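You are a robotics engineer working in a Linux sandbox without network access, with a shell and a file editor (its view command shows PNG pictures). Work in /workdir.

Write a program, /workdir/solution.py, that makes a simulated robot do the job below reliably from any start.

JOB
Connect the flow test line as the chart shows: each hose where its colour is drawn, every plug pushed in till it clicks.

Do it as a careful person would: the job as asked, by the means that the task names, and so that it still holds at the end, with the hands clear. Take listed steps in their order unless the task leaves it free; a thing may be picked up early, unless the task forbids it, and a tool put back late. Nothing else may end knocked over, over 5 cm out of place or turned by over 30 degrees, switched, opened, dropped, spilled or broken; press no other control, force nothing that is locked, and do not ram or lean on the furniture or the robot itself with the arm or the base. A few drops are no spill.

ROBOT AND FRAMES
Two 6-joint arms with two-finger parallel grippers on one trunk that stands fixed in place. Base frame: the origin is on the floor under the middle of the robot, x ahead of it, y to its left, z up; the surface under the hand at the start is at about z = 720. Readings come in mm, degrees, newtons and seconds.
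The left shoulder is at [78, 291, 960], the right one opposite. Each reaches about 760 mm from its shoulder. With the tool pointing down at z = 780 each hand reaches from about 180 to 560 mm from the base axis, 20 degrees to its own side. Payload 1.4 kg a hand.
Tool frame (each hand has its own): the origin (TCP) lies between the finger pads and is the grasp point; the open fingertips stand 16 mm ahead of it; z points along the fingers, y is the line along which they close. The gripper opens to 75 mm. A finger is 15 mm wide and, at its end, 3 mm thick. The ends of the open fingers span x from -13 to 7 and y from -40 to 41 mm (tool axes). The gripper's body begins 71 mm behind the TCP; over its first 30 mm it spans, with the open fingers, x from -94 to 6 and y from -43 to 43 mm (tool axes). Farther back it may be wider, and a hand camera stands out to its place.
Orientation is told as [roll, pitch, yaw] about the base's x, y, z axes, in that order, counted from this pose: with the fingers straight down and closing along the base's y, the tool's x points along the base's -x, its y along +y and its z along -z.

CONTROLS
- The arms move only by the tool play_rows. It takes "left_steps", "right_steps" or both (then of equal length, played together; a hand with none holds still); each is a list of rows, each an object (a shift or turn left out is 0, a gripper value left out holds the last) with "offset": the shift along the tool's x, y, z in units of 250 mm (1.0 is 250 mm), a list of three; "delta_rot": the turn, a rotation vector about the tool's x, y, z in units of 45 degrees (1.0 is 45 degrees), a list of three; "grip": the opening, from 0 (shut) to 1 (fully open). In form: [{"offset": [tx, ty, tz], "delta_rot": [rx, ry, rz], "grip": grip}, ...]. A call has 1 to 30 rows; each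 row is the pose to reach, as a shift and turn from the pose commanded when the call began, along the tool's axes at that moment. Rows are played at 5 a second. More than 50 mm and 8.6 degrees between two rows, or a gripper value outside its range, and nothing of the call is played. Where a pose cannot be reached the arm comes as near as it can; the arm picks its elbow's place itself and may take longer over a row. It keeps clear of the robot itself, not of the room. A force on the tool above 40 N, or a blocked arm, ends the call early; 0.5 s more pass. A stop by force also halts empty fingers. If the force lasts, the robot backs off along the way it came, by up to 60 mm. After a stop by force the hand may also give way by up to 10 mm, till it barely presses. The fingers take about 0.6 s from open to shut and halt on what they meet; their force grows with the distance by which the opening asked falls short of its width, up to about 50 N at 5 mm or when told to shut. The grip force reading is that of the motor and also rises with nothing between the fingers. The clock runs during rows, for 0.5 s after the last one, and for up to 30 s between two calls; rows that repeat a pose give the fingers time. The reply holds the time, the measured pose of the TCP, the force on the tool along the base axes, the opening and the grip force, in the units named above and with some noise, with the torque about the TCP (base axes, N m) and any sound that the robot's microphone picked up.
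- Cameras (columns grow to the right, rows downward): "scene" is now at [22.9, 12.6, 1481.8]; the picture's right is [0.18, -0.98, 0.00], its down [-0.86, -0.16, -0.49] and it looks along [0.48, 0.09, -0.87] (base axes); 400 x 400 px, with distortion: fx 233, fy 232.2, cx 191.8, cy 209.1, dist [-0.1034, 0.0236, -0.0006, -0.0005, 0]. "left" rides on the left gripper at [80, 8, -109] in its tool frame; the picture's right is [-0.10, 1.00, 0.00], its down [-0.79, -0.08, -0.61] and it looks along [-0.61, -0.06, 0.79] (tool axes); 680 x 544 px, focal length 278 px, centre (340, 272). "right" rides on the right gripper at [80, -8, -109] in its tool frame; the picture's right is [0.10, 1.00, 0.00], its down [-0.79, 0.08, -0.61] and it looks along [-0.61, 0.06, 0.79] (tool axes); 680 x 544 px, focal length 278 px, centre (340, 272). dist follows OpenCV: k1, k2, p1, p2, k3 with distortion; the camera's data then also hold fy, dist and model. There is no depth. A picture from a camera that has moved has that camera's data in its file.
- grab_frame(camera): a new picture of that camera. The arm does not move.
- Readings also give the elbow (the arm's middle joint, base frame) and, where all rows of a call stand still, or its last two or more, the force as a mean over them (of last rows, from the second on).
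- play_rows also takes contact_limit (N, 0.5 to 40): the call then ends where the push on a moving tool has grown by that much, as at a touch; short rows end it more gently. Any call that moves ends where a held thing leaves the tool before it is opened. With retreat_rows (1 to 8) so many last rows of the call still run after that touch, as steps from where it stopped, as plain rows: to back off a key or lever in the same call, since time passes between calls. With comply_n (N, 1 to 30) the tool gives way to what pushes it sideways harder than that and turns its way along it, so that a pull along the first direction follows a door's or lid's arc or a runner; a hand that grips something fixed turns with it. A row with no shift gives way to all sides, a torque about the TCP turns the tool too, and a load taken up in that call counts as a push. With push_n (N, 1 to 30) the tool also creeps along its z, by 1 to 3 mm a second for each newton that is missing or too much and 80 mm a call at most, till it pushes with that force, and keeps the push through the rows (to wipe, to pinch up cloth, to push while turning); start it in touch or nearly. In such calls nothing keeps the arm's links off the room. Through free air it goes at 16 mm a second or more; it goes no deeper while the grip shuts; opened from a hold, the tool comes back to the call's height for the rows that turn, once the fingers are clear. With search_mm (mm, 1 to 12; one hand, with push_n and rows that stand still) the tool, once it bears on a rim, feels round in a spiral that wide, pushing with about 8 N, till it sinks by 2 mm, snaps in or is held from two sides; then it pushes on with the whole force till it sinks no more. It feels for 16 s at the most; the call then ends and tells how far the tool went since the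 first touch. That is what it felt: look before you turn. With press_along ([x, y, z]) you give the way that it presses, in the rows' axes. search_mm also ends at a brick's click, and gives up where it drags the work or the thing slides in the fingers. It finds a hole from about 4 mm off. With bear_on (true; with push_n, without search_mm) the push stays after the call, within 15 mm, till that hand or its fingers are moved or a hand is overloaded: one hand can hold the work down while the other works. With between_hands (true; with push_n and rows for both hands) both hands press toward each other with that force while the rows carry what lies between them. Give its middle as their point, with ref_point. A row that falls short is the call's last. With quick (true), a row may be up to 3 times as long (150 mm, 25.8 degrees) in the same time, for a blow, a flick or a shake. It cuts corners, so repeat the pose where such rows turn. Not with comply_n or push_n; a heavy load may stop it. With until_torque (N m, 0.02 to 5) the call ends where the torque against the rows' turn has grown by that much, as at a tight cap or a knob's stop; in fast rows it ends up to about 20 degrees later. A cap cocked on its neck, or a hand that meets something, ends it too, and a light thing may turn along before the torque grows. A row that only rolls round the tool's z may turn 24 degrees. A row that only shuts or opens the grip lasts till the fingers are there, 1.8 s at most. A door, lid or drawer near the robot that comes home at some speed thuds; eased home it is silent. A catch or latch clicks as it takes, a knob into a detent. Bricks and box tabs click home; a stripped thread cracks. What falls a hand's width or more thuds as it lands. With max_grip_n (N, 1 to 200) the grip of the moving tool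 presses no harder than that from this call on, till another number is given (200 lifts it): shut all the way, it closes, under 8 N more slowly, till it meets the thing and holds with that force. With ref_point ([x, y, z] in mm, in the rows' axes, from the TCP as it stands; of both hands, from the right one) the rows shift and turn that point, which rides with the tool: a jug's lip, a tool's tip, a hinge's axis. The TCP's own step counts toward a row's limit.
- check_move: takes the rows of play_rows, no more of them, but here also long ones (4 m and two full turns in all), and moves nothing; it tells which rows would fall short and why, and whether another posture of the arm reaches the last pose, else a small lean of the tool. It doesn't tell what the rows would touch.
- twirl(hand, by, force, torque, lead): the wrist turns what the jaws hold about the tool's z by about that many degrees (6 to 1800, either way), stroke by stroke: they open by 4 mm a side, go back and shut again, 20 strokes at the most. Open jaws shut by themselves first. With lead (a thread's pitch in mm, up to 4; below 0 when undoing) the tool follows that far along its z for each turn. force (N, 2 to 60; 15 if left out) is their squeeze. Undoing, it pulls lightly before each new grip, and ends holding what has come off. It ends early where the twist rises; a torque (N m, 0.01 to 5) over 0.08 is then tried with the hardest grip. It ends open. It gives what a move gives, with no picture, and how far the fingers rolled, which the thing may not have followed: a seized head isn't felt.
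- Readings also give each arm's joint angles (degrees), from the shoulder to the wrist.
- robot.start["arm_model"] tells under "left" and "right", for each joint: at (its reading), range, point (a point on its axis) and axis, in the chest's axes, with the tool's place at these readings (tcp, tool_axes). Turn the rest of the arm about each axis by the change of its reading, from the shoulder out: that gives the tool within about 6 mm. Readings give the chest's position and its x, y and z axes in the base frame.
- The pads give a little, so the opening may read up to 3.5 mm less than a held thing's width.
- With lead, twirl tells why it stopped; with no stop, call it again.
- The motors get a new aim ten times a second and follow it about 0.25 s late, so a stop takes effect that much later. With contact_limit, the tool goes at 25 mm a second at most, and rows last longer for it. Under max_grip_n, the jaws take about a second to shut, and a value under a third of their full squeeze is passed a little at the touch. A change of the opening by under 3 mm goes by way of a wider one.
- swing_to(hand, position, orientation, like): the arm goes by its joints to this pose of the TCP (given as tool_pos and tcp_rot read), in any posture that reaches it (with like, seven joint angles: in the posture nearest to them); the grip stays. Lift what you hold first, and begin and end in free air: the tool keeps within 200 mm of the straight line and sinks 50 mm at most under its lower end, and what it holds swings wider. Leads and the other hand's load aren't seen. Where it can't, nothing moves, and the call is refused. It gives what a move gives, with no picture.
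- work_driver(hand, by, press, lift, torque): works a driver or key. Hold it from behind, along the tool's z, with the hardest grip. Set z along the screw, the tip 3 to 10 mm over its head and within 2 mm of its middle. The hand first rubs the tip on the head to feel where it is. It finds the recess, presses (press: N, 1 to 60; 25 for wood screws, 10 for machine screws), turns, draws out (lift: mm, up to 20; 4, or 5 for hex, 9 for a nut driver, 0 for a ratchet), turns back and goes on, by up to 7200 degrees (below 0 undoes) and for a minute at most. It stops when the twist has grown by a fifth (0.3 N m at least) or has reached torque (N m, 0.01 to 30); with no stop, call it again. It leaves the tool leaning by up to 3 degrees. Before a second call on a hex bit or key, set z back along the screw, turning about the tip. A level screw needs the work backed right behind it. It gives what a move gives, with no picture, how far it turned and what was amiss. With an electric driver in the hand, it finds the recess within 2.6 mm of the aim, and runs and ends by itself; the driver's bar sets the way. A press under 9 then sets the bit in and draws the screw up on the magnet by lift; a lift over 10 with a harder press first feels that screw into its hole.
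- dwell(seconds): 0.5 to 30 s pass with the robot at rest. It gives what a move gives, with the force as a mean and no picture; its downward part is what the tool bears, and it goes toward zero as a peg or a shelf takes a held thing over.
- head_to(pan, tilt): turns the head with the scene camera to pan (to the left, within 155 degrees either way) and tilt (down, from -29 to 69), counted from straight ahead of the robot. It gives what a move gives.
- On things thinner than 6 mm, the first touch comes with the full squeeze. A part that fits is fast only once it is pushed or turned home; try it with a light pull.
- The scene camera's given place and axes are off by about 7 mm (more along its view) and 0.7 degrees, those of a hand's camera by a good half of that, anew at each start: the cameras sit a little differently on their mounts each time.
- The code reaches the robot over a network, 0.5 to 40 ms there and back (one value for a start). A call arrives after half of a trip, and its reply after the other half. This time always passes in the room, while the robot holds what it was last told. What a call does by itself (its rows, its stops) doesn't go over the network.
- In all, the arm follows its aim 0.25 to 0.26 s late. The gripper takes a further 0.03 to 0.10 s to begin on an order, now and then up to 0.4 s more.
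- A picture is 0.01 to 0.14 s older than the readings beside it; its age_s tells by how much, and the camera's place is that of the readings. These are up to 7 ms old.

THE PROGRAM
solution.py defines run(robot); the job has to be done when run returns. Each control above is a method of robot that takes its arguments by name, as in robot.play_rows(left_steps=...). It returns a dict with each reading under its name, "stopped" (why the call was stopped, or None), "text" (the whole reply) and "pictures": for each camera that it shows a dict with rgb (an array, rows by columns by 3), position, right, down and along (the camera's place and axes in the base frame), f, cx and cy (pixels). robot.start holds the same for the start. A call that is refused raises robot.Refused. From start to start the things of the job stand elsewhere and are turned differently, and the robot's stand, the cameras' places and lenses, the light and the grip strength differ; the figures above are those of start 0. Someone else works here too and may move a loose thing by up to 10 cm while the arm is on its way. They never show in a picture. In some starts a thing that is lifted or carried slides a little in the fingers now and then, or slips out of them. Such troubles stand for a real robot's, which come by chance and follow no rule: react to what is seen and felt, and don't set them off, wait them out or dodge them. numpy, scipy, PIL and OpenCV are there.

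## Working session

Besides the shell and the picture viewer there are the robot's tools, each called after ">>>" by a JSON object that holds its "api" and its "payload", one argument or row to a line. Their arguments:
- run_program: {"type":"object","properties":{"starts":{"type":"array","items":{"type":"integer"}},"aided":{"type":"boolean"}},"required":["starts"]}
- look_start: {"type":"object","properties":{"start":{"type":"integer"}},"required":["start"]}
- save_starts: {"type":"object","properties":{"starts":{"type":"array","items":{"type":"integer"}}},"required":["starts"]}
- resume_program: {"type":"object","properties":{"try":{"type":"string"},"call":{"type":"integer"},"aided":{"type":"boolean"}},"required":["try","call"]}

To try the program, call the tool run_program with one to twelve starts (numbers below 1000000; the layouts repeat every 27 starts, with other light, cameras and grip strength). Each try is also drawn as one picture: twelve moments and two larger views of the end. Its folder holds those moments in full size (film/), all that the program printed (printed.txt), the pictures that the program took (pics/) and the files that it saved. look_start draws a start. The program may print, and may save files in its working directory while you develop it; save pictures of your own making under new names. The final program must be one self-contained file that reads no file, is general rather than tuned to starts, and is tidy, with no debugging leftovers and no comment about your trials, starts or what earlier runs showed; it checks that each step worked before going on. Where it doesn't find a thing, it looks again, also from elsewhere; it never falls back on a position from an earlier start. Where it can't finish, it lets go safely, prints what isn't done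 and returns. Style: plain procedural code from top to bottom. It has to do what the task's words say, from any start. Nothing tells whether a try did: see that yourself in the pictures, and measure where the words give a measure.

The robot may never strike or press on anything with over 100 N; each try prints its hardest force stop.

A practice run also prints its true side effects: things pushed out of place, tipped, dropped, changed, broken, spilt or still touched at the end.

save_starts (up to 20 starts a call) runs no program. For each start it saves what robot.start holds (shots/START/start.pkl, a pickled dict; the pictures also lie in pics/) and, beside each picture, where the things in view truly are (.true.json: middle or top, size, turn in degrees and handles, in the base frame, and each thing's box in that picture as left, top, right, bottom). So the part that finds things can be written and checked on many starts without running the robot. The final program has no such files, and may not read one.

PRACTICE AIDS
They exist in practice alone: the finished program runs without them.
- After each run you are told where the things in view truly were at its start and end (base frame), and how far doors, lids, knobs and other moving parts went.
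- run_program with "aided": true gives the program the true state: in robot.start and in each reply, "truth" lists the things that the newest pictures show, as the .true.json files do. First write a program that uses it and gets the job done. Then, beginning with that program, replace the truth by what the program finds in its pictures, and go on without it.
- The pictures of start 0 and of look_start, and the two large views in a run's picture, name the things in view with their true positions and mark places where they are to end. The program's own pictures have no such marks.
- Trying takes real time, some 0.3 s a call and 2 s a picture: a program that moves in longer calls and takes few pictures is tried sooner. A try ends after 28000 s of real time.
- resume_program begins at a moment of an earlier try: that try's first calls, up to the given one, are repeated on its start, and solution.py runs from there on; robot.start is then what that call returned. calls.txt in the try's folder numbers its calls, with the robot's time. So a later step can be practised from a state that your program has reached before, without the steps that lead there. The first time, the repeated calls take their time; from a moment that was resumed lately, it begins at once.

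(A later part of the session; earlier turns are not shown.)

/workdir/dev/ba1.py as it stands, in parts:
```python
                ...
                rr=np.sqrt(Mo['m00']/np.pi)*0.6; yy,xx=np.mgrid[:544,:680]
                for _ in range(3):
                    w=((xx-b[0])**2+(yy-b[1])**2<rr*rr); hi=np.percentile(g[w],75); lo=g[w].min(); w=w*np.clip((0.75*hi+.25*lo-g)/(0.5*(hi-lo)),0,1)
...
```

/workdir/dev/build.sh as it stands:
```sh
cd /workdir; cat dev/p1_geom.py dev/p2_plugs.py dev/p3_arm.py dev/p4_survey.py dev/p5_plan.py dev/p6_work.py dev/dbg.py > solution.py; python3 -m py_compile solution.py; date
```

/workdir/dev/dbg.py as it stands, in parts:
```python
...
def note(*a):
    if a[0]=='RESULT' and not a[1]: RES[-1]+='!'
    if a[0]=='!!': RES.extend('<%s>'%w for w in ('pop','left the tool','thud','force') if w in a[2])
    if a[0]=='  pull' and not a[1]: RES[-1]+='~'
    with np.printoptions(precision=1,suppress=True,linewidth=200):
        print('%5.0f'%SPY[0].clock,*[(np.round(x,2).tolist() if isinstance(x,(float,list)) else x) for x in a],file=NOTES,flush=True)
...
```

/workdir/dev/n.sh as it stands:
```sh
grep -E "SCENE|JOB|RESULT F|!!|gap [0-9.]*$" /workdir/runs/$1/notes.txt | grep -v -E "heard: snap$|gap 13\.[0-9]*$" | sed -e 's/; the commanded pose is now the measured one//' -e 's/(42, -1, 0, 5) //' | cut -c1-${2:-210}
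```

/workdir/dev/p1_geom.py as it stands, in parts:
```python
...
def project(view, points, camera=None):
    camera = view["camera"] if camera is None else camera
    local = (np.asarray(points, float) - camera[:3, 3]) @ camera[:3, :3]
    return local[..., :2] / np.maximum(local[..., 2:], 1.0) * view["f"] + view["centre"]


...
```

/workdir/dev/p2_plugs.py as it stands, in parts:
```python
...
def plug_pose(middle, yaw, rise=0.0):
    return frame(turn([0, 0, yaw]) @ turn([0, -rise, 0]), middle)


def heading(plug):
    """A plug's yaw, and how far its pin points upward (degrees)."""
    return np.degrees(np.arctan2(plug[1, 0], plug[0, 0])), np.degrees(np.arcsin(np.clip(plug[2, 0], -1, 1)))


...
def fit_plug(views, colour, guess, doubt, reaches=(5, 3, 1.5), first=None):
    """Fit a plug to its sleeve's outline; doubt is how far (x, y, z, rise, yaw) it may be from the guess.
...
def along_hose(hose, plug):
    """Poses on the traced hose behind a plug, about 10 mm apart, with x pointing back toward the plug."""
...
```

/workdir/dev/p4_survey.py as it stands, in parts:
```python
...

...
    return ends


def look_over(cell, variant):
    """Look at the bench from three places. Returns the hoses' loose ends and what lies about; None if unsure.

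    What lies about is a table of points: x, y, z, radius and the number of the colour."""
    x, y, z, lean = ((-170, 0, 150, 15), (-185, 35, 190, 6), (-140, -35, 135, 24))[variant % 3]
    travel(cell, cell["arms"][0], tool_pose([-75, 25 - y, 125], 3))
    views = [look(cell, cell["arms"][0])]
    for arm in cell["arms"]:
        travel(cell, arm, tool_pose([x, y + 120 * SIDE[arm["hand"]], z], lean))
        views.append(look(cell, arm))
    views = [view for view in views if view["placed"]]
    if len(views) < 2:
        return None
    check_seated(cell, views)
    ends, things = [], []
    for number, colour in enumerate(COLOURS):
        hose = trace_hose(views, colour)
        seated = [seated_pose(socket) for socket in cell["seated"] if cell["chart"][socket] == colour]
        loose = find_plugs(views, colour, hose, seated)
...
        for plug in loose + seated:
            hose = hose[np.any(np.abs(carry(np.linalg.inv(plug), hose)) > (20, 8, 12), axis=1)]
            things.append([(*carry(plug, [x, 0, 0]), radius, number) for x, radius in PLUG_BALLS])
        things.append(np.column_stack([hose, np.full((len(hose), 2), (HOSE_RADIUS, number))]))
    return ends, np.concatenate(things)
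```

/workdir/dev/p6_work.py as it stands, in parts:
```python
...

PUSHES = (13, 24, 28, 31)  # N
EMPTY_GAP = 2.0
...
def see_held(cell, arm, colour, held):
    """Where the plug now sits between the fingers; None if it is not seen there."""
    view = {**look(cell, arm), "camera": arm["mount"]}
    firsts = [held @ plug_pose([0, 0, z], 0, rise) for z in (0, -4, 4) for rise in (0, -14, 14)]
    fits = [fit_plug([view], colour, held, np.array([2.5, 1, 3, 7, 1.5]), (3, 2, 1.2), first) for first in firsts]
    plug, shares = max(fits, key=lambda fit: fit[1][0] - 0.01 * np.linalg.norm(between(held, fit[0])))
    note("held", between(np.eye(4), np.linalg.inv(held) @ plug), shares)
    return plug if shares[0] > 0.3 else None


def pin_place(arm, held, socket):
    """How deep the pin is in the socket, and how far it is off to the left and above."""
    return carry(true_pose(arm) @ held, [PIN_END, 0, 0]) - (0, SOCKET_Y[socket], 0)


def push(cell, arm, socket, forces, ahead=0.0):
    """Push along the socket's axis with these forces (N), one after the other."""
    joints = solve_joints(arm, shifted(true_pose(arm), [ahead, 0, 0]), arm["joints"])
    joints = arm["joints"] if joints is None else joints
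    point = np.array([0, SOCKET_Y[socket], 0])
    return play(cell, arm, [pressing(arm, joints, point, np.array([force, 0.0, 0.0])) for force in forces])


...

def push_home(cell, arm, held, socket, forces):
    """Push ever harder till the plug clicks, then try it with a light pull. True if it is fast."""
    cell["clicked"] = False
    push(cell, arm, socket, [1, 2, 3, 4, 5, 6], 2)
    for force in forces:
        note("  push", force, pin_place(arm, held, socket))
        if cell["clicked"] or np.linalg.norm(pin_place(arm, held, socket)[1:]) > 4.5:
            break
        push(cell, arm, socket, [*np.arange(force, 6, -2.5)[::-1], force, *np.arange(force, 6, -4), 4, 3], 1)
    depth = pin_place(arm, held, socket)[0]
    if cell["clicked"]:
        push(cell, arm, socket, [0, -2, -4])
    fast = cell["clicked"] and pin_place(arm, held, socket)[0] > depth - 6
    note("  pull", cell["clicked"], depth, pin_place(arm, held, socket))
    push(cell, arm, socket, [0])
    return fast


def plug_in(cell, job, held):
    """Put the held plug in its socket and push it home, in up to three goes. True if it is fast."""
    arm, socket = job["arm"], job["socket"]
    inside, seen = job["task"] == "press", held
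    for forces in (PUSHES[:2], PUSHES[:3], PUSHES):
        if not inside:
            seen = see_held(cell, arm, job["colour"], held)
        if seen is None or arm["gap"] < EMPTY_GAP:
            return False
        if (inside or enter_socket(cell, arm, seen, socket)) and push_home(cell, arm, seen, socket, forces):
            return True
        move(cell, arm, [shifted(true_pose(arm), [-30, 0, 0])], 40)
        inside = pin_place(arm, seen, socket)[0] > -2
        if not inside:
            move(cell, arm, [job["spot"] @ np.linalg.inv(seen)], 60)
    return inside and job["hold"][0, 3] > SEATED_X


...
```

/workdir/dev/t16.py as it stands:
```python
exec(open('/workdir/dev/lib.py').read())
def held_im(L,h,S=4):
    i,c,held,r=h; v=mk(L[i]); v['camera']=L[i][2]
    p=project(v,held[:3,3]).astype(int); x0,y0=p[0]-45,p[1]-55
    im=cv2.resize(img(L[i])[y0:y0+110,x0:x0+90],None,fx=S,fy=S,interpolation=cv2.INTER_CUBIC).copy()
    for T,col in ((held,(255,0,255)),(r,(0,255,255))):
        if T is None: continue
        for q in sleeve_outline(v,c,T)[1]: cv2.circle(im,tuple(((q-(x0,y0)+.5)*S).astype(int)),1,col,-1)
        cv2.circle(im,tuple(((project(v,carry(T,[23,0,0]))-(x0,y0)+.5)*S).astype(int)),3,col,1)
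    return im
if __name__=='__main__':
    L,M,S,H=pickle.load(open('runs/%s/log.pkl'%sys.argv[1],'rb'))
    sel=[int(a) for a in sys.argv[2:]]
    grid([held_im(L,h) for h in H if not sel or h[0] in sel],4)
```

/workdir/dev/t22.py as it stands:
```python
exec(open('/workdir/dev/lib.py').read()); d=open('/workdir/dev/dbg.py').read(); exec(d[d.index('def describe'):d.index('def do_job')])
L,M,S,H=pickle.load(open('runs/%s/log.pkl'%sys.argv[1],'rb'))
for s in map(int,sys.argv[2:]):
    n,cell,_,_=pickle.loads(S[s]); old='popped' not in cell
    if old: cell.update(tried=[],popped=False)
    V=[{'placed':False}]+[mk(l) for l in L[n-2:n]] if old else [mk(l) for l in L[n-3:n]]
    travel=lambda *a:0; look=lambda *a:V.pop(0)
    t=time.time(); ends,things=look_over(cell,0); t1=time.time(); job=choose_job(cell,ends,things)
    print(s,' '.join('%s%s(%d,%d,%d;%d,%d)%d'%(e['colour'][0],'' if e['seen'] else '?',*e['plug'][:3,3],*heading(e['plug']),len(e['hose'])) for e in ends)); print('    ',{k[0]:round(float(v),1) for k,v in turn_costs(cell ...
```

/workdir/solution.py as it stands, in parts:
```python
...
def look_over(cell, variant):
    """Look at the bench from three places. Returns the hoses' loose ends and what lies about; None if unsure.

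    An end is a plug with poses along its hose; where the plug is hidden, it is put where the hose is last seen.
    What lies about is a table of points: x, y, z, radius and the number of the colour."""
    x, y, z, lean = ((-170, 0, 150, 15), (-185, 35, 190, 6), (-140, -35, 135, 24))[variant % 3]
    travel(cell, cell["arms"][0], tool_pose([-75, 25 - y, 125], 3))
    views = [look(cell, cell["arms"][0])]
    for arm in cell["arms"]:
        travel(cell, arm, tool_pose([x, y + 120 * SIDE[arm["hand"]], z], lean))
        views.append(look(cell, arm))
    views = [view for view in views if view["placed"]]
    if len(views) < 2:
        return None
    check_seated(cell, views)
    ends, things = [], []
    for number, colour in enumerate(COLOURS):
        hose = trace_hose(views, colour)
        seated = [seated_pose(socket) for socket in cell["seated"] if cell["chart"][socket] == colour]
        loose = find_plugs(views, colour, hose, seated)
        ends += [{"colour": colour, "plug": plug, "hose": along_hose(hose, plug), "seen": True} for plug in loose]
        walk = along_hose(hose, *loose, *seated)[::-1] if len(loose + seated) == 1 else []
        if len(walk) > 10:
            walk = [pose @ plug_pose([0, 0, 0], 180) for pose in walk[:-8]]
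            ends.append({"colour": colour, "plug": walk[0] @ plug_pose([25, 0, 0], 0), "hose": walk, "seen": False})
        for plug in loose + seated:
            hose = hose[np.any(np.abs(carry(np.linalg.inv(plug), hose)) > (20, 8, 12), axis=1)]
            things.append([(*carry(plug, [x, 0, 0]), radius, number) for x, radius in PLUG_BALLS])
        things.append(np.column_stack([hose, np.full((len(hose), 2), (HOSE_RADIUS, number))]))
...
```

```bash
cd /workdir; python3 - <<'E'
p=open('dev/p4_survey.py').read()
i=p.index('        ends += [{"colour"'); j=p.index('        for plug in loose + seated:')
p=p[:i]+'''        ends += loose_ends(colour, hose, loose, seated)
'''+p[j:]
i=p.index('def look_over')
p=p[:i]+'''def loose_ends(colour, hose, loose, seated):
    """A hose's loose ends: each a plug with poses along its hose. A hidden plug is put where the hose is last seen."""
    walks = [along_hose(hose, plug) for plug in loose + seated]
    returns = [[pose @ plug_pose([0, 0, 0], 180) for pose in walk[:7:-1]] for walk in walks]
    ends = [{"colour": colour, "plug": plug, "hose": walk if len(walk) > 5 else walk + back, "seen": True}
            for plug, walk, back in zip(loose, walks, returns[::-1])]
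    if len(walks) == 1 and returns[0]:
        plug = returns[0][0] @ plug_pose([25, 0, 0], 0)
        ends.append({"colour": colour, "plug": plug, "hose": returns[0], "seen": False})
    return ends


'''+p[i:]
p=p.replace('''    An end is a plug with poses along its hose; where the plug is hidden, it is put where the hose is last seen.
''','')
open('dev/p4_survey.py','w').write(p)
E
grep -n "for side in (1, -1)\])" dev/p5_plan.py; python3 dev/t22.py 012_start0 1 7; python3 dev/t22.py 012_start19 12; bash dev/build.sh
```

```text
7:    (9, 50, -58), (9, 50, -100), (97, 22, -103), (97, 22, -133), (-85, 40, -190)) for side in (1, -1)])
1 r(-39,75,-27;47,-25)8 y(-95,-138,-31;18,-2)12 y(-76,-191,-31;17,-3)14 g(-88,-99,-31;4,-2)32 g(-93,-43,-32;4,-1)32 b(-100,143,-32;12,-1)13 b(-97,190,-32;10,-2)12
     {'b': 4.0, 'g': 3.8, 'r': -8.0, 'y': 4.0} L draw red (-145,21,-15;-167)->(-205,66;168) lean 15 cost 4.7/-2.6 gap 28 entry 0,0 h 44 flip 1.5 0.6 s
7 r(-39,81,-29;51,-7)2
     {'r': -8.0} None 0.4 0.3 s
12 y(-27,-56,-31;-44,-5)20
     {'y': -8.0} L draw yellow (-127,38,-37;-17)->(-217,8;7) lean 15 cost 5.8/2.6 gap 28 entry 5,17 h 35 0.8 0.1 s
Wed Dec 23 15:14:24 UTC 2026
```

>>> {"api": "run_program", "payload": {
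  "starts": [0,19,7,20],
  "aided": true
}}

```text
start 0: the program ran to its end; ended at 464 s after 349 calls; force stops 0; side effects: none; picture: runs/013_start0/film.png
truly, at the start (base frame, mm): red hose middle [320.0, 66.0, 727.0]; red hose plug middle [397.0, 124.0, 727.0], turned 136.0 degrees; red hose plug middle [413.0, 84.0, 729.0], turned 91.0 degrees; yellow hose middle [335.0, -124.0, 724.0]; yellow hose plug middle [419.0, -62.0, 727.0], turned -69.0 degrees; yellow hose plug middle [439.0, -114.0, 727.0], turned -69.0 degrees; blue hose middle [317.0, 229.0, 724.0]; blue hose plug middle [417.0, 268.0, 727.0], turned -80.0 degrees; blue hose plug middle [414.0, 221.0, 727.0], turned -78.0 degrees; green hose middle [324.0, -3.0, 724.0]; green hose plug middle [422.0, 34.0, 727.0], turned -85.0 degrees; green hose plug middle [427.0, -22.0, 727.0], turned -85.0 degrees; valve knob middle [345.0, 365.0, 730.0], turned -90.0 degrees; rotameter head middle [435.0, 390.0, 737.0], turned -90.0 degrees; guard sleeve middle [545.0, 380.0, 785.0], turned -90.0 degrees; poppet middle [525.0, -285.0, 731.0], turned -90.0 degrees
truly, at the end (base frame, mm): red hose middle [422.0, 184.0, 750.0]; red hose plug middle [501.0, 254.0, 760.0], turned 92.0 degrees; red hose plug middle [501.0, 100.0, 759.0], turned 86.0 degrees; yellow hose middle [420.0, 124.0, 744.0]; yellow hose plug middle [501.0, 57.0, 759.0], turned -96.0 degrees; yellow hose plug middle [501.0, 193.0, 760.0], turned -86.0 degrees; blue hose middle [432.0, 62.0, 750.0]; blue hose plug middle [501.0, 148.0, 760.0], turned -85.0 degrees; blue hose plug middle [502.0, 4.0, 760.0], turned -93.0 degrees; green hose middle [410.0, -77.0, 743.0]; green hose plug middle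 [502.0, -105.0, 760.0], turned -90.0 degrees; green hose plug middle [501.0, -40.0, 759.0], turned -89.0 degrees; valve knob middle [345.0, 365.0, 730.0], turned -90.0 degrees; rotameter head middle [435.0, 390.0, 737.0], turned -90.0 degrees; seal hood middle [345.0, 520.0, 730.0], turned -90.0 degrees; float rest middle [350.0, 595.0, 732.0], turned -90.0 degrees
r3 rL rD r0 y4 y1~ g6 g7 b2~ b5

start 19: the program ran to its end; ended at 433 s after 342 calls; force stops 0; side effects: none; picture: runs/013_start19/film.png
truly, at the start (base frame, mm): red hose middle [336.0, 28.0, 725.0]; red hose plug middle [431.0, 84.0, 727.0], turned -75.0 degrees; red hose plug middle [439.0, 0.0, 727.0], turned -88.0 degrees; yellow hose middle [349.0, -76.0, 724.0]; yellow hose plug middle [449.0, -106.0, 727.0], turned -122.0 degrees; yellow hose plug middle [419.0, -154.0, 727.0], turned -123.0 degrees; blue hose middle [395.0, 233.0, 724.0]; blue hose plug middle [495.0, 205.0, 727.0], turned -121.0 degrees; blue hose plug middle [467.0, 158.0, 727.0], turned -121.0 degrees; green hose middle [293.0, -33.0, 726.0]; green hose plug middle [386.0, 24.0, 727.0], turned -73.0 degrees; green hose plug middle [396.0, -48.0, 728.0], turned -80.0 degrees; valve knob middle [345.0, 315.0, 730.0], turned -90.0 degrees; rotameter head middle [435.0, 340.0, 737.0], turned -90.0 degrees; guard sleeve middle [545.0, 330.0, 785.0], turned -90.0 degrees; poppet middle [525.0, -335.0, 731.0], turned -90.0 degrees
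truly, at the end (base frame, mm): red hose middle [422.0, 127.0, 749.0]; red hose plug middle [502.0, 49.0, 760.0], turned -92.0 degrees; red hose plug middle [502.0, 204.0, 760.0], turned -88.0 degrees; yellow hose middle [421.0, 72.0, 746.0]; yellow hose plug middle [502.0, 5.0, 760.0], turned -91.0 degrees; yellow hose plug middle [501.0, 143.0, 759.0], turned -88.0 degrees; blue hose middle [423.0, 30.0, 742.0]; blue hose plug middle [501.0, -45.0, 759.0], turned -93.0 degrees; blue hose plug middle [501.0, 99.0, 759.0], turned -86.0 degrees; green hose middle [410.0, -126.0, 747.0]; green hose plug middle [501.0, -155.0, 760.0], turned -91.0 degrees; green hose plug middle [502.0, -90.0, 760.0], turned -90.0 degrees; seal hood middle [345.0, 470.0, 730.0], turned -90.0 degrees; valve knob middle [345.0, 315.0, 730.0], turned -90.0 degrees; rotameter head middle [435.0, 340.0, 737.0], turned -90.0 degrees; rotameter foot middle [460.0, 546.0, 745.0], turned -90.0 degrees
b2 b5 r3 rD r0~ y4 y1 g6 gD g7

start 7: the program ran to its end; ended at 390 s after 301 calls; force stops 0; side effects: none; picture: runs/013_start7/film.png
truly, at the start (base frame, mm): red hose middle [355.0, 10.0, 724.0]; red hose plug middle [448.0, 64.0, 727.0], turned -74.0 degrees; red hose plug middle [456.0, 8.0, 727.0], turned -73.0 degrees; yellow hose middle [370.0, -204.0, 724.0]; yellow hose plug middle [470.0, -174.0, 727.0], turned -89.0 degrees; yellow hose plug middle [472.0, -230.0, 727.0], turned -89.0 degrees; blue hose middle [275.0, 120.0, 724.0]; blue hose plug middle [377.0, 141.0, 727.0], turned -94.0 degrees; blue hose plug middle [373.0, 86.0, 727.0], turned -94.0 degrees; green hose middle [305.0, -67.0, 724.0]; green hose plug middle [403.0, -67.0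, 727.0], turned -104.0 degrees; green hose plug middle [406.0, -86.0, 727.0], turned -88.0 degrees; valve knob middle [345.0, 265.0, 730.0], turned -90.0 degrees; rotameter head middle [435.0, 290.0, 737.0], turned -90.0 degrees; guard sleeve middle [545.0, 280.0, 785.0], turned -90.0 degrees; poppet middle [525.0, -385.0, 731.0], turned -90.0 degrees
truly, at the end (base frame, mm): red hose middle [407.0, 72.0, 744.0]; red hose plug middle [501.0, 154.0, 759.0], turned -87.0 degrees; red hose plug middle [502.0, -1.0, 759.0], turned -91.0 degrees; yellow hose middle [421.0, 21.0, 744.0]; yellow hose plug middle [501.0, -44.0, 760.0], turned -94.0 degrees; yellow hose plug middle [501.0, 93.0, 759.0], turned -86.0 degrees; blue hose middle [414.0, -10.0, 756.0]; blue hose plug middle [501.0, -95.0, 759.0], turned -93.0 degrees; blue hose plug middle [502.0, 50.0, 760.0], turned -90.0 degrees; green hose middle [403.0, -174.0, 743.0]; green hose plug middle [502.0, -140.0, 760.0], turned -90.0 degrees; green hose plug middle [502.0, -205.0, 760.0], turned -90.0 degrees; seal hood middle [345.0, 420.0, 730.0], turned -90.0 degrees; valve knob middle [345.0, 265.0, 730.0], turned -90.0 degrees; rotameter head middle [435.0, 290.0, 737.0], turned -90.0 degrees; rotameter foot middle [460.0, 496.0, 745.0], turned -90.0 degrees
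r3 r0 y4 y1 g6 gD g7 b2 b5

start 20: the program ran to its end; ended at 422 s after 333 calls; force stops 0; side effects: none; picture: runs/013_start20/film.png
truly, at the start (base frame, mm): red hose middle [298.0, -6.0, 724.0]; red hose plug middle [401.0, 11.0, 727.0], turned -96.0 degrees; red hose plug middle [395.0, -45.0, 727.0], turned -97.0 degrees; yellow hose middle [340.0, -204.0, 724.0]; yellow hose plug middle [444.0, -215.0, 727.0], turned -112.0 degrees; yellow hose plug middle [423.0, -267.0, 727.0], turned -112.0 degrees; blue hose middle [388.0, 101.0, 724.0]; blue hose plug middle [492.0, 88.0, 727.0], turned -113.0 degrees; blue hose plug middle [471.0, 36.0, 727.0], turned -113.0 degrees; green hose middle [302.0, -87.0, 724.0]; green hose plug middle [407.0, -85.0, 727.0], turned -103.0 degrees; green hose plug middle [392.0, -139.0, 727.0], turned -104.0 degrees; seal hood middle [345.0, 370.0, 730.0], turned -90.0 degrees; float rest middle [350.0, 445.0, 732.0], turned -90.0 degrees; rotameter foot middle [460.0, 446.0, 745.0], turned -90.0 degrees; valve knob middle [345.0, 215.0, 730.0], turned -90.0 degrees
truly, at the end (base frame, mm): red hose middle [407.0, 27.0, 747.0]; red hose plug middle [502.0, 105.0, 760.0], turned -89.0 degrees; red hose plug middle [502.0, -51.0, 760.0], turned -91.0 degrees; yellow hose middle [420.0, -25.0, 748.0]; yellow hose plug middle [500.0, -94.0, 758.0], turned -94.0 degrees; yellow hose plug middle [502.0, 44.0, 760.0], turned -89.0 degrees; blue hose middle [421.0, -69.0, 743.0]; blue hose plug middle [500.0, -145.0, 759.0], turned -94.0 degrees; blue hose plug middle [502.0, -1.0, 760.0], turned -88.0 degrees; green hose middle [411.0, -230.0, 744.0]; green hose plug middle [502.0, -255.0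, 760.0], turned -91.0 degrees; green hose plug middle [501.0, -191.0, 759.0], turned -89.0 degrees; seal hood middle [345.0, 370.0, 730.0], turned -90.0 degrees; float rest middle [350.0, 445.0, 732.0], turned -90.0 degrees; rotameter foot middle [460.0, 446.0, 745.0], turned -90.0 degrees; rotameter head middle [435.0, 240.0, 737.0], turned -90.0 degrees
b2 b5 r0 r3 y4 y1 g6 g7! gD g7~
```

```bash
cd /workdir; cat > dev/ins.py <<'E'
import sys,glob,re
for f in [f for a in sys.argv[2:] for f in sorted(glob.glob('/workdir/runs/%s*'%a))]:
    job=''; cur=[]
    def flush():
        global cur
        t=' '.join(cur)
        if cur and (sys.argv[1]=='all' or 'pull True' not in t): print(f[14:],job,'|',re.sub(r'\s+',' ',t).replace('[ ','[').replace(' ]',']'))
        cur=[]
    for l in open(f+'/notes.txt'):
        s=l[5:].strip()
        if s.startswith('JOB'): job=l[:5].strip()+' '+s[4:s.index(' cost')]
        if 'see_held' in s: flush(); cur=['p'+s.split()[1]]
        elif s.startswith('RESULT'): flush()
        elif cur: cur.append(re.sub(r'pic (\d+) enter_socket \w+',r'p\1',s).replace('play_rows ','').replace('; the commanded pose is now the measured one',''))
E
python3 dev/ins.py bad 012_start19 012_start1/ 013; bash dev/n.sh 013_start20 | tail -12;  bash dev/n.sh 013_start0 | sed -n 3,8p | cut -c1-130; grep -h "vs truth" runs/01[23]*/notes.txt | sed 's/.*truth//; s/[][]//g' | python3 -c "
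import sys,numpy as np; a=np.loadtxt(sys.stdin); print(np.percentile(a,(0,5,50,95,100),axis=0).round(1))"
```

```text
  233 JOB R connect yellow (-96,-169,-32;-52)->1 lean 42 cost 0.4/-6.7 gap 28 entry 0,0 h 53
  275 SCENE 6 call 220 seated (0, 1, 2, 3, 4, 5) g(-122,-65,-32;-14,0) g(-109,-18,-32;-16,-1)
  279 JOB R connect green (-122,-65,-32;-14)->6 lean 42 cost 0.1/0.2 gap 28 entry 0,0 h 53
  315 SCENE 7 call 253 seated (0, 1, 2, 3, 4, 5, 6) g(-70,-7,-31;36,1)
  318 JOB R connect green (-70,-7,-31;36)->7 lean 42 cost 4.9/-2.8 gap 28 entry 0,0 h 35
  326 gap 11.0
  328 RESULT False
  335 SCENE 8 call 268 seated (0, 1, 2, 3, 4, 5, 6) g(-64,-11,-32;33,0)
  339 JOB R draw green (-123,-51,-36;34)->(-198,-81;27) lean 15 cost 4.8/-2.1 gap 28 entry 0,0 h 35
  345 gap 3.4
  356 SCENE 9 call 284 seated (0, 1, 2, 3, 4, 5, 6) g(-188,-6,-32;86,0)
  359 JOB R connect green (-188,-6,-32;86)->7 lean 42 cost 1.0/-6.7 gap 28 entry 0,0 h 35
   72 SCENE 1 call 55 seated (3,) r(-88,101,-30;87,0) y(-95,-138,-31;18,-3) y(-75,-191,-32;22,2) g(-87,-99,-32;3,-2) g(-92,-43,-32
   77 JOB L lay red (-88,101,-30;87)->(-110,90;0) lean 15 cost 5.4/-2.7 gap 28 entry 0,0 h 47
  100 SCENE 2 call 72 seated (3,) r(-46,64,-28;29,-18) y(-95,-138,-31;18,-2) y(-75,-191,-32;19,-1) g(-87,-99,-32;3,-1) g(-92,-43,-
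  104 JOB L draw red (-110,8,-5;56)->(-170,83;6) lean 15 cost 5.2/-1.7 gap 28 entry 0,0 h 53
  111 gap 3.7
  122 SCENE 3 call 87 seated (3,) r(-86,99,-31;60,-10) y(-95,-138,-31;18,-2) y(-75,-191,-31;17,-3) g(-87,-99,-32;4,-2) g(-92,-43,-
[[-4.7 -0.3 -1.2 -7.5]
 [-2.8  0.  -0.6 -5.5]
 [ 0.1  0.7  0.4 -0.5]
 [ 1.4  1.2  1.5  2.5]
 [ 3.8  1.3  1.8  5.6]]Traceback (most recent call last):
  File "/workdir/dev/ins.py", line 9, in <module>
    for l in open(f+'/notes.txt'):
             ~~~~^^^^^^^^^^^^^^^^
NotADirectoryError: [Errno 20] Not a directory: '/workdir/runs/012_start1/calls.txt/notes.txt'
```

```bash
cd /workdir; python3 dev/ins.py bad 013
```

```text
013_start0 214 L connect yellow (-80,-158,-31;-39)->1 lean 42 | p35 held [0. -0.3 1.3 0. -1.5 -0.2] [0.75] vs truth [0.1 0.6 -0.] 1.15 p36 (24, 23, 0.09) [-0.1 -0.1 0.1] line -6 [-7.9 1.2 -1.3] line -4.5 [-3.5 0.2 0.8] in 0 [-0.7 -0.1 -0.8] in 3 [2.3 -0.5 0.1] in 6 [3.4 -0.4 0.1] push 13 [5.6 -0.7 1.8] push 24 [5.2 -0.8 0.9] pull False 9.03 [9. -1.6 1.3]
013_start0 356 L connect blue (-97,190,-32;8)->2 lean 42 | p55 held [0. -0.3 2.2 -0. 3.8 0.1] [0.75] vs truth [0.9 0.7 1.5] -6.36 p56 (29, 28, 0.08) [0.1 -0.1 0.2] line -6 [-5.2 0.3 0.] in 0 [-1.4 0.5 -0.] in 3 [2.6 -0.4 -1.1] in 6 [3.7 -0.1 -1.] in 9 [4.9 -0.3 -1.3] push 13 [6.3 -0.5 0.1] push 24 [6.3 -0.5 -0.1] pull False 7.57 [7.6 -1.1 -0.2]
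013_start19 181 L connect red (-143,-75,-32;-56)->0 lean 42 | p31 held [0. 0.2 0.5 -0. -1.4 0.1] [0.75] vs truth [-0.1 0.7 -0.4] 3.32 p32 (20, 19, 0.09) [0.2 -0.1 0.2] line -6 [-5.9 -0.5 -0.2] in 0 [-0.4 -2.2 -0.7] in 3 [2.8 -0.7 0.1] in 6 [3. -0.4 0.3] push 13 [5.4 -0.5 2.1] push 24 [6.6 -0.9 1.3] pull False 8.21 [8.2 -1.2 1.7]
013_start20 359 R connect green (-188,-6,-32;86)->7 lean 42 | p59 held [-0.2 0.4 0.9 0. 4.2 -0.1] [0.75] vs truth [-1.3 1.2 1.1] -5.15 p60 (14, 14, 0.06) [0.6 0.3 -0.] line -6 [-5.6 0.2 -0.5] in 0 [-0.4 -0.6 0.5] in 3 [1.7 0.9 -0.7] in 6 [2.7 0.2 -0.7] push 13 [4.5 0.6 1.3] push 24 [5.4 0.6 0.5] pull False 9.26 [9.3 0.8 1.2]
```

```bash
cd /workdir; cat > dev/t23.py <<'E'
exec(open('/workdir/dev/lib.py').read())
R=[]
for f in [f for a in sys.argv[1:] for f in sorted(glob.glob('runs/%s*'%a))]:
    L,M,S,H=pickle.load(open(f+'/log.pkl','rb')); out=[]
    g=[t for t in sum([l[5] for l in L],[]) if t['name']=='guard sleeve'][0]['centre']; o=np.array([g[0]-31,g[1]-303,760])
    for i,c,held,r in H:
        T=L[i][1]['camera']@np.linalg.inv(L[i][2])
        t=min([t for t in L[i][5] if 'hose plug' in t['name']],key=lambda t:np.linalg.norm(t['centre']-o-(T@held)[:3,3]))
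        if r is not None: out.append('%+.0f/%+.0f/%+d'%(heading(T@held)[1],heading(T@r)[1],t['tilt']-90)); R.append([*((T@held)[:3,3]-t['centre']+o),*((T@r)[:3,3]-t['centre']+o)])
    print(f[5:],' '.join(out))
print(np.percentile(R,(0,10,50,90,100),axis=0))
E
python3 dev/t23.py 012 013; python3 dev/t16.py 013_start0
```

```text
012_start0 -0/+1/+0 -0/+0/+2 -1/+0/+0 -0/+1/+2 +0/+2/+2 -1/+0/+1 -0/+0/+3 -1/-2/-2
012_start1 -1/-1/+0 -0/-1/+0 -1/+1/+0 -1/-0/+0 -1/-0/+0 -1/+0/+1 -0/+1/+0 -0/-1/+5
012_start19 -0/+1/+0 -0/-0/+0 -1/+1/+3 -0/+2/+3 -1/-0/+0 +0/+3/+0 +0/+0/+2 -0/-1/+1 -0/+1/+0
013_start0 -1/-2/+1 -1/-1/+1 -0/+1/+2 -0/+1/+0 -1/+1/-1 -0/-6/+2 -0/+7/+7 -1/-4/+2 +3/-0/+6 +0/+2/+4
013_start19 -1/-2/+2 -0/-0/+2 -0/+3/+2 -1/+0/-3 -2/-2/-4 -1/+1/+1 -1/-5/+0 -0/+4/+2 -0/+0/+1
013_start20 +0/-1/+1 -0/+0/+1 -1/+0/+0 -0/+1/+0 -1/-1/-1 -0/+1/+0 -1/-1/+1 +0/-4/+1 +4/+5/+5
013_start7 -0/+0/+2 -1/-0/+1 -0/+5/-1 -0/-3/+1 -0/+0/-1 -0/+1/+0 -0/-1/+1 +0/-1/+3
[[-4.6 -1.1 -2.3 -4.7 -0.8 -1.2]
 [-1.3 -0.4 -0.9 -1.3 -0.3 -0.5]
 [ 0.1  0.1  0.   0.1  0.2  0.4]
 [ 1.2  0.7  0.9  1.2  0.6  1.2]
 [ 3.8  1.2  2.6  3.8  0.8  1.8]]
```

View /workdir/pics/m.png

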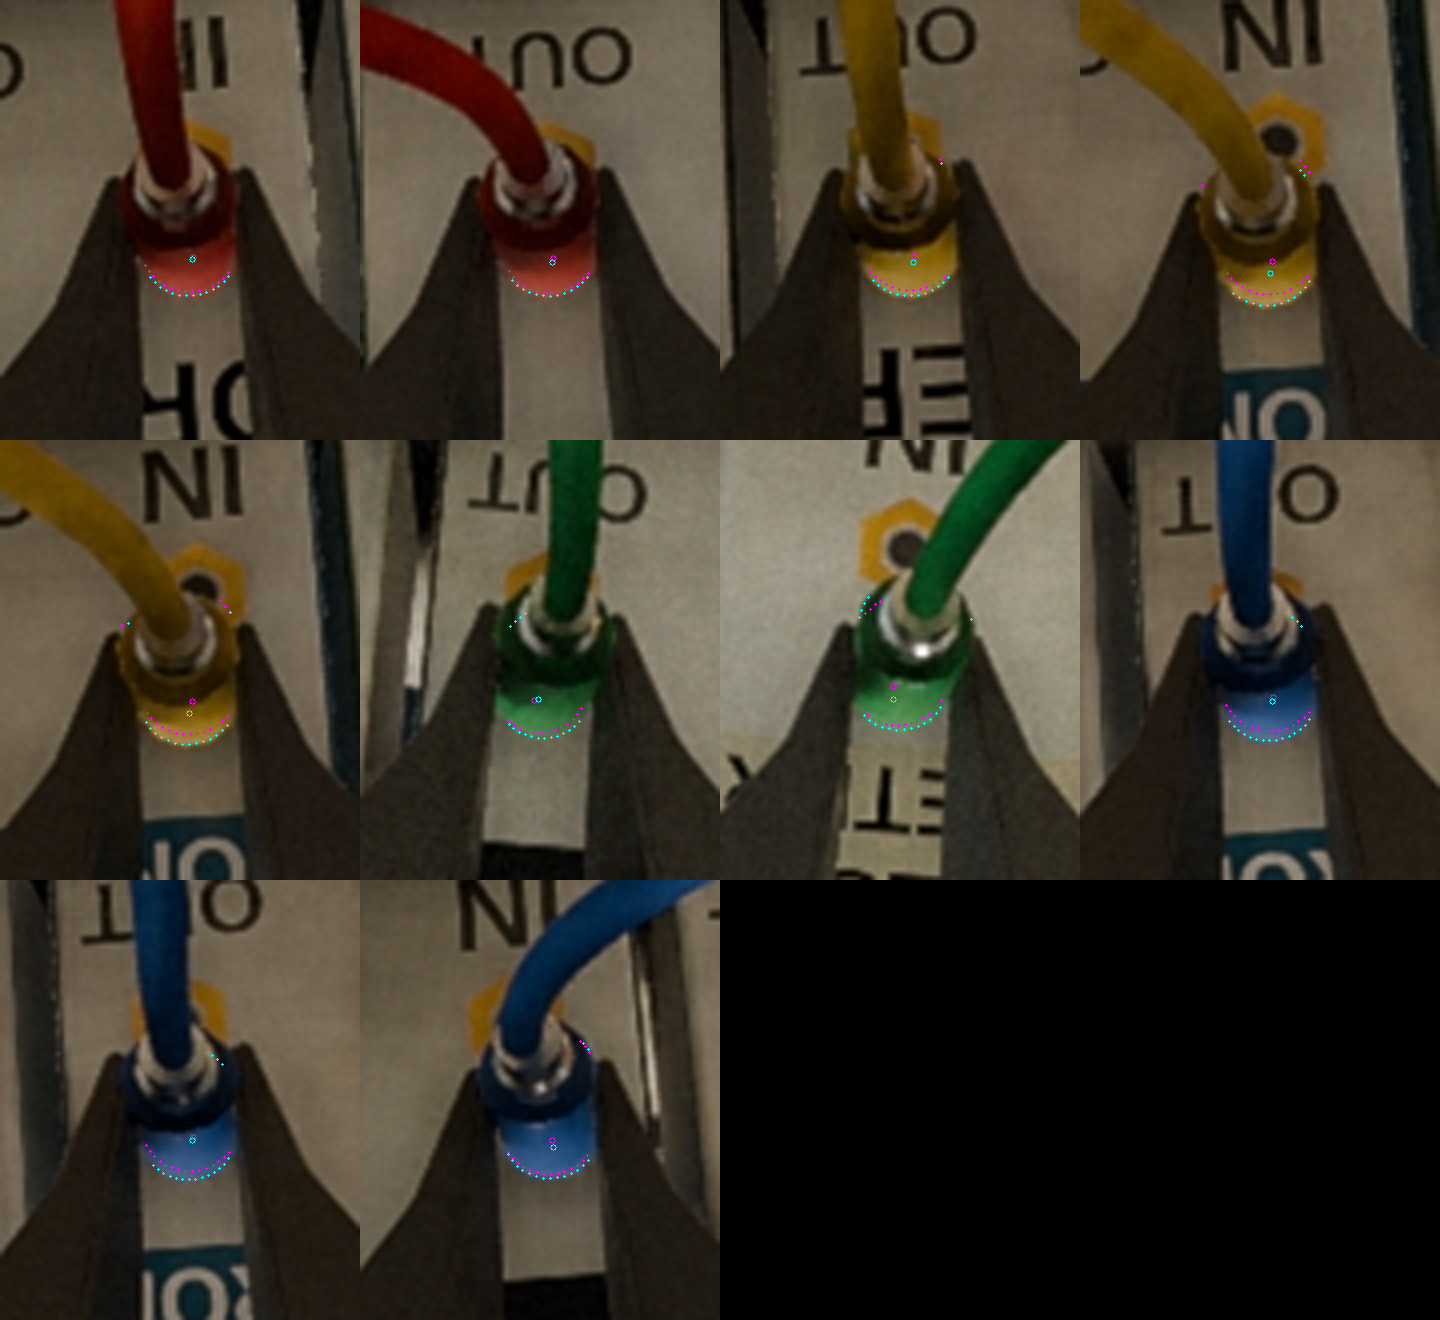

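```bash
cd /workdir; python3 - <<'E'
p=open('dev/p6_work.py').read()
i=p.index('    firsts = [held @'); j=p.index('    plug, shares = max(fits')
p=p[:i]+'''    view["covered"][colour][:int(project(view, held[:3, 3])[1])] = 1
    fits = [fit_plug([view], colour, held, np.array([2, 1, 2, 6, 1.5]), (3, 2, 1.2), held @ plug_pose([0, 0, z], 0))
            for z in (0, -4, 4, -8, 8)]
'''+p[j:]
p=p.replace('"""Where the plug now sits between the fingers; None','"""Where the plug now sits between the fingers, by its sleeve\'s front rim; None')
p=p.replace('PUSHES = (13, 24, 28, 31)','PUSHES = (13, 25, 29, 32)')
i=p.index('def push_home'); j=p.index('    depth = pin_place(arm, held, socket)[0]\n    if cell')
p=p[:i]+'''def push_home(cell, arm, held, socket):
    """Push ever harder till the plug clicks, then try it with a light pull. True if it is fast."""
    cell["clicked"] = False
    push(cell, arm, socket, [1, 2, 3, 4, 5, 6], 2)
    depths = []
    for force in PUSHES:
        depth, *aside = pin_place(arm, held, socket)
        note("  push", force, pin_place(arm, held, socket))
        on_the_rim = len(depths) == 2 and depth < min(depths[1] + 0.6, 7)
        if cell["clicked"] or on_the_rim or np.hypot(*aside) > 4.5:
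            break
        depths.append(depth)
        push(cell, arm, socket, [*np.arange(force, 6, -2.5)[::-1], force, *np.arange(force, 6, -4), 4, 3], 1)
'''+p[j:]
p=p.replace('for forces in (PUSHES[:2], PUSHES[:3], PUSHES):','for _ in range(3):').replace('push_home(cell, arm, seen, socket, forces)','push_home(cell, arm, seen, socket)')
open('dev/p6_work.py','w').write(p)
E
bash dev/build.sh
```

```text
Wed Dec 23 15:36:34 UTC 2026
```

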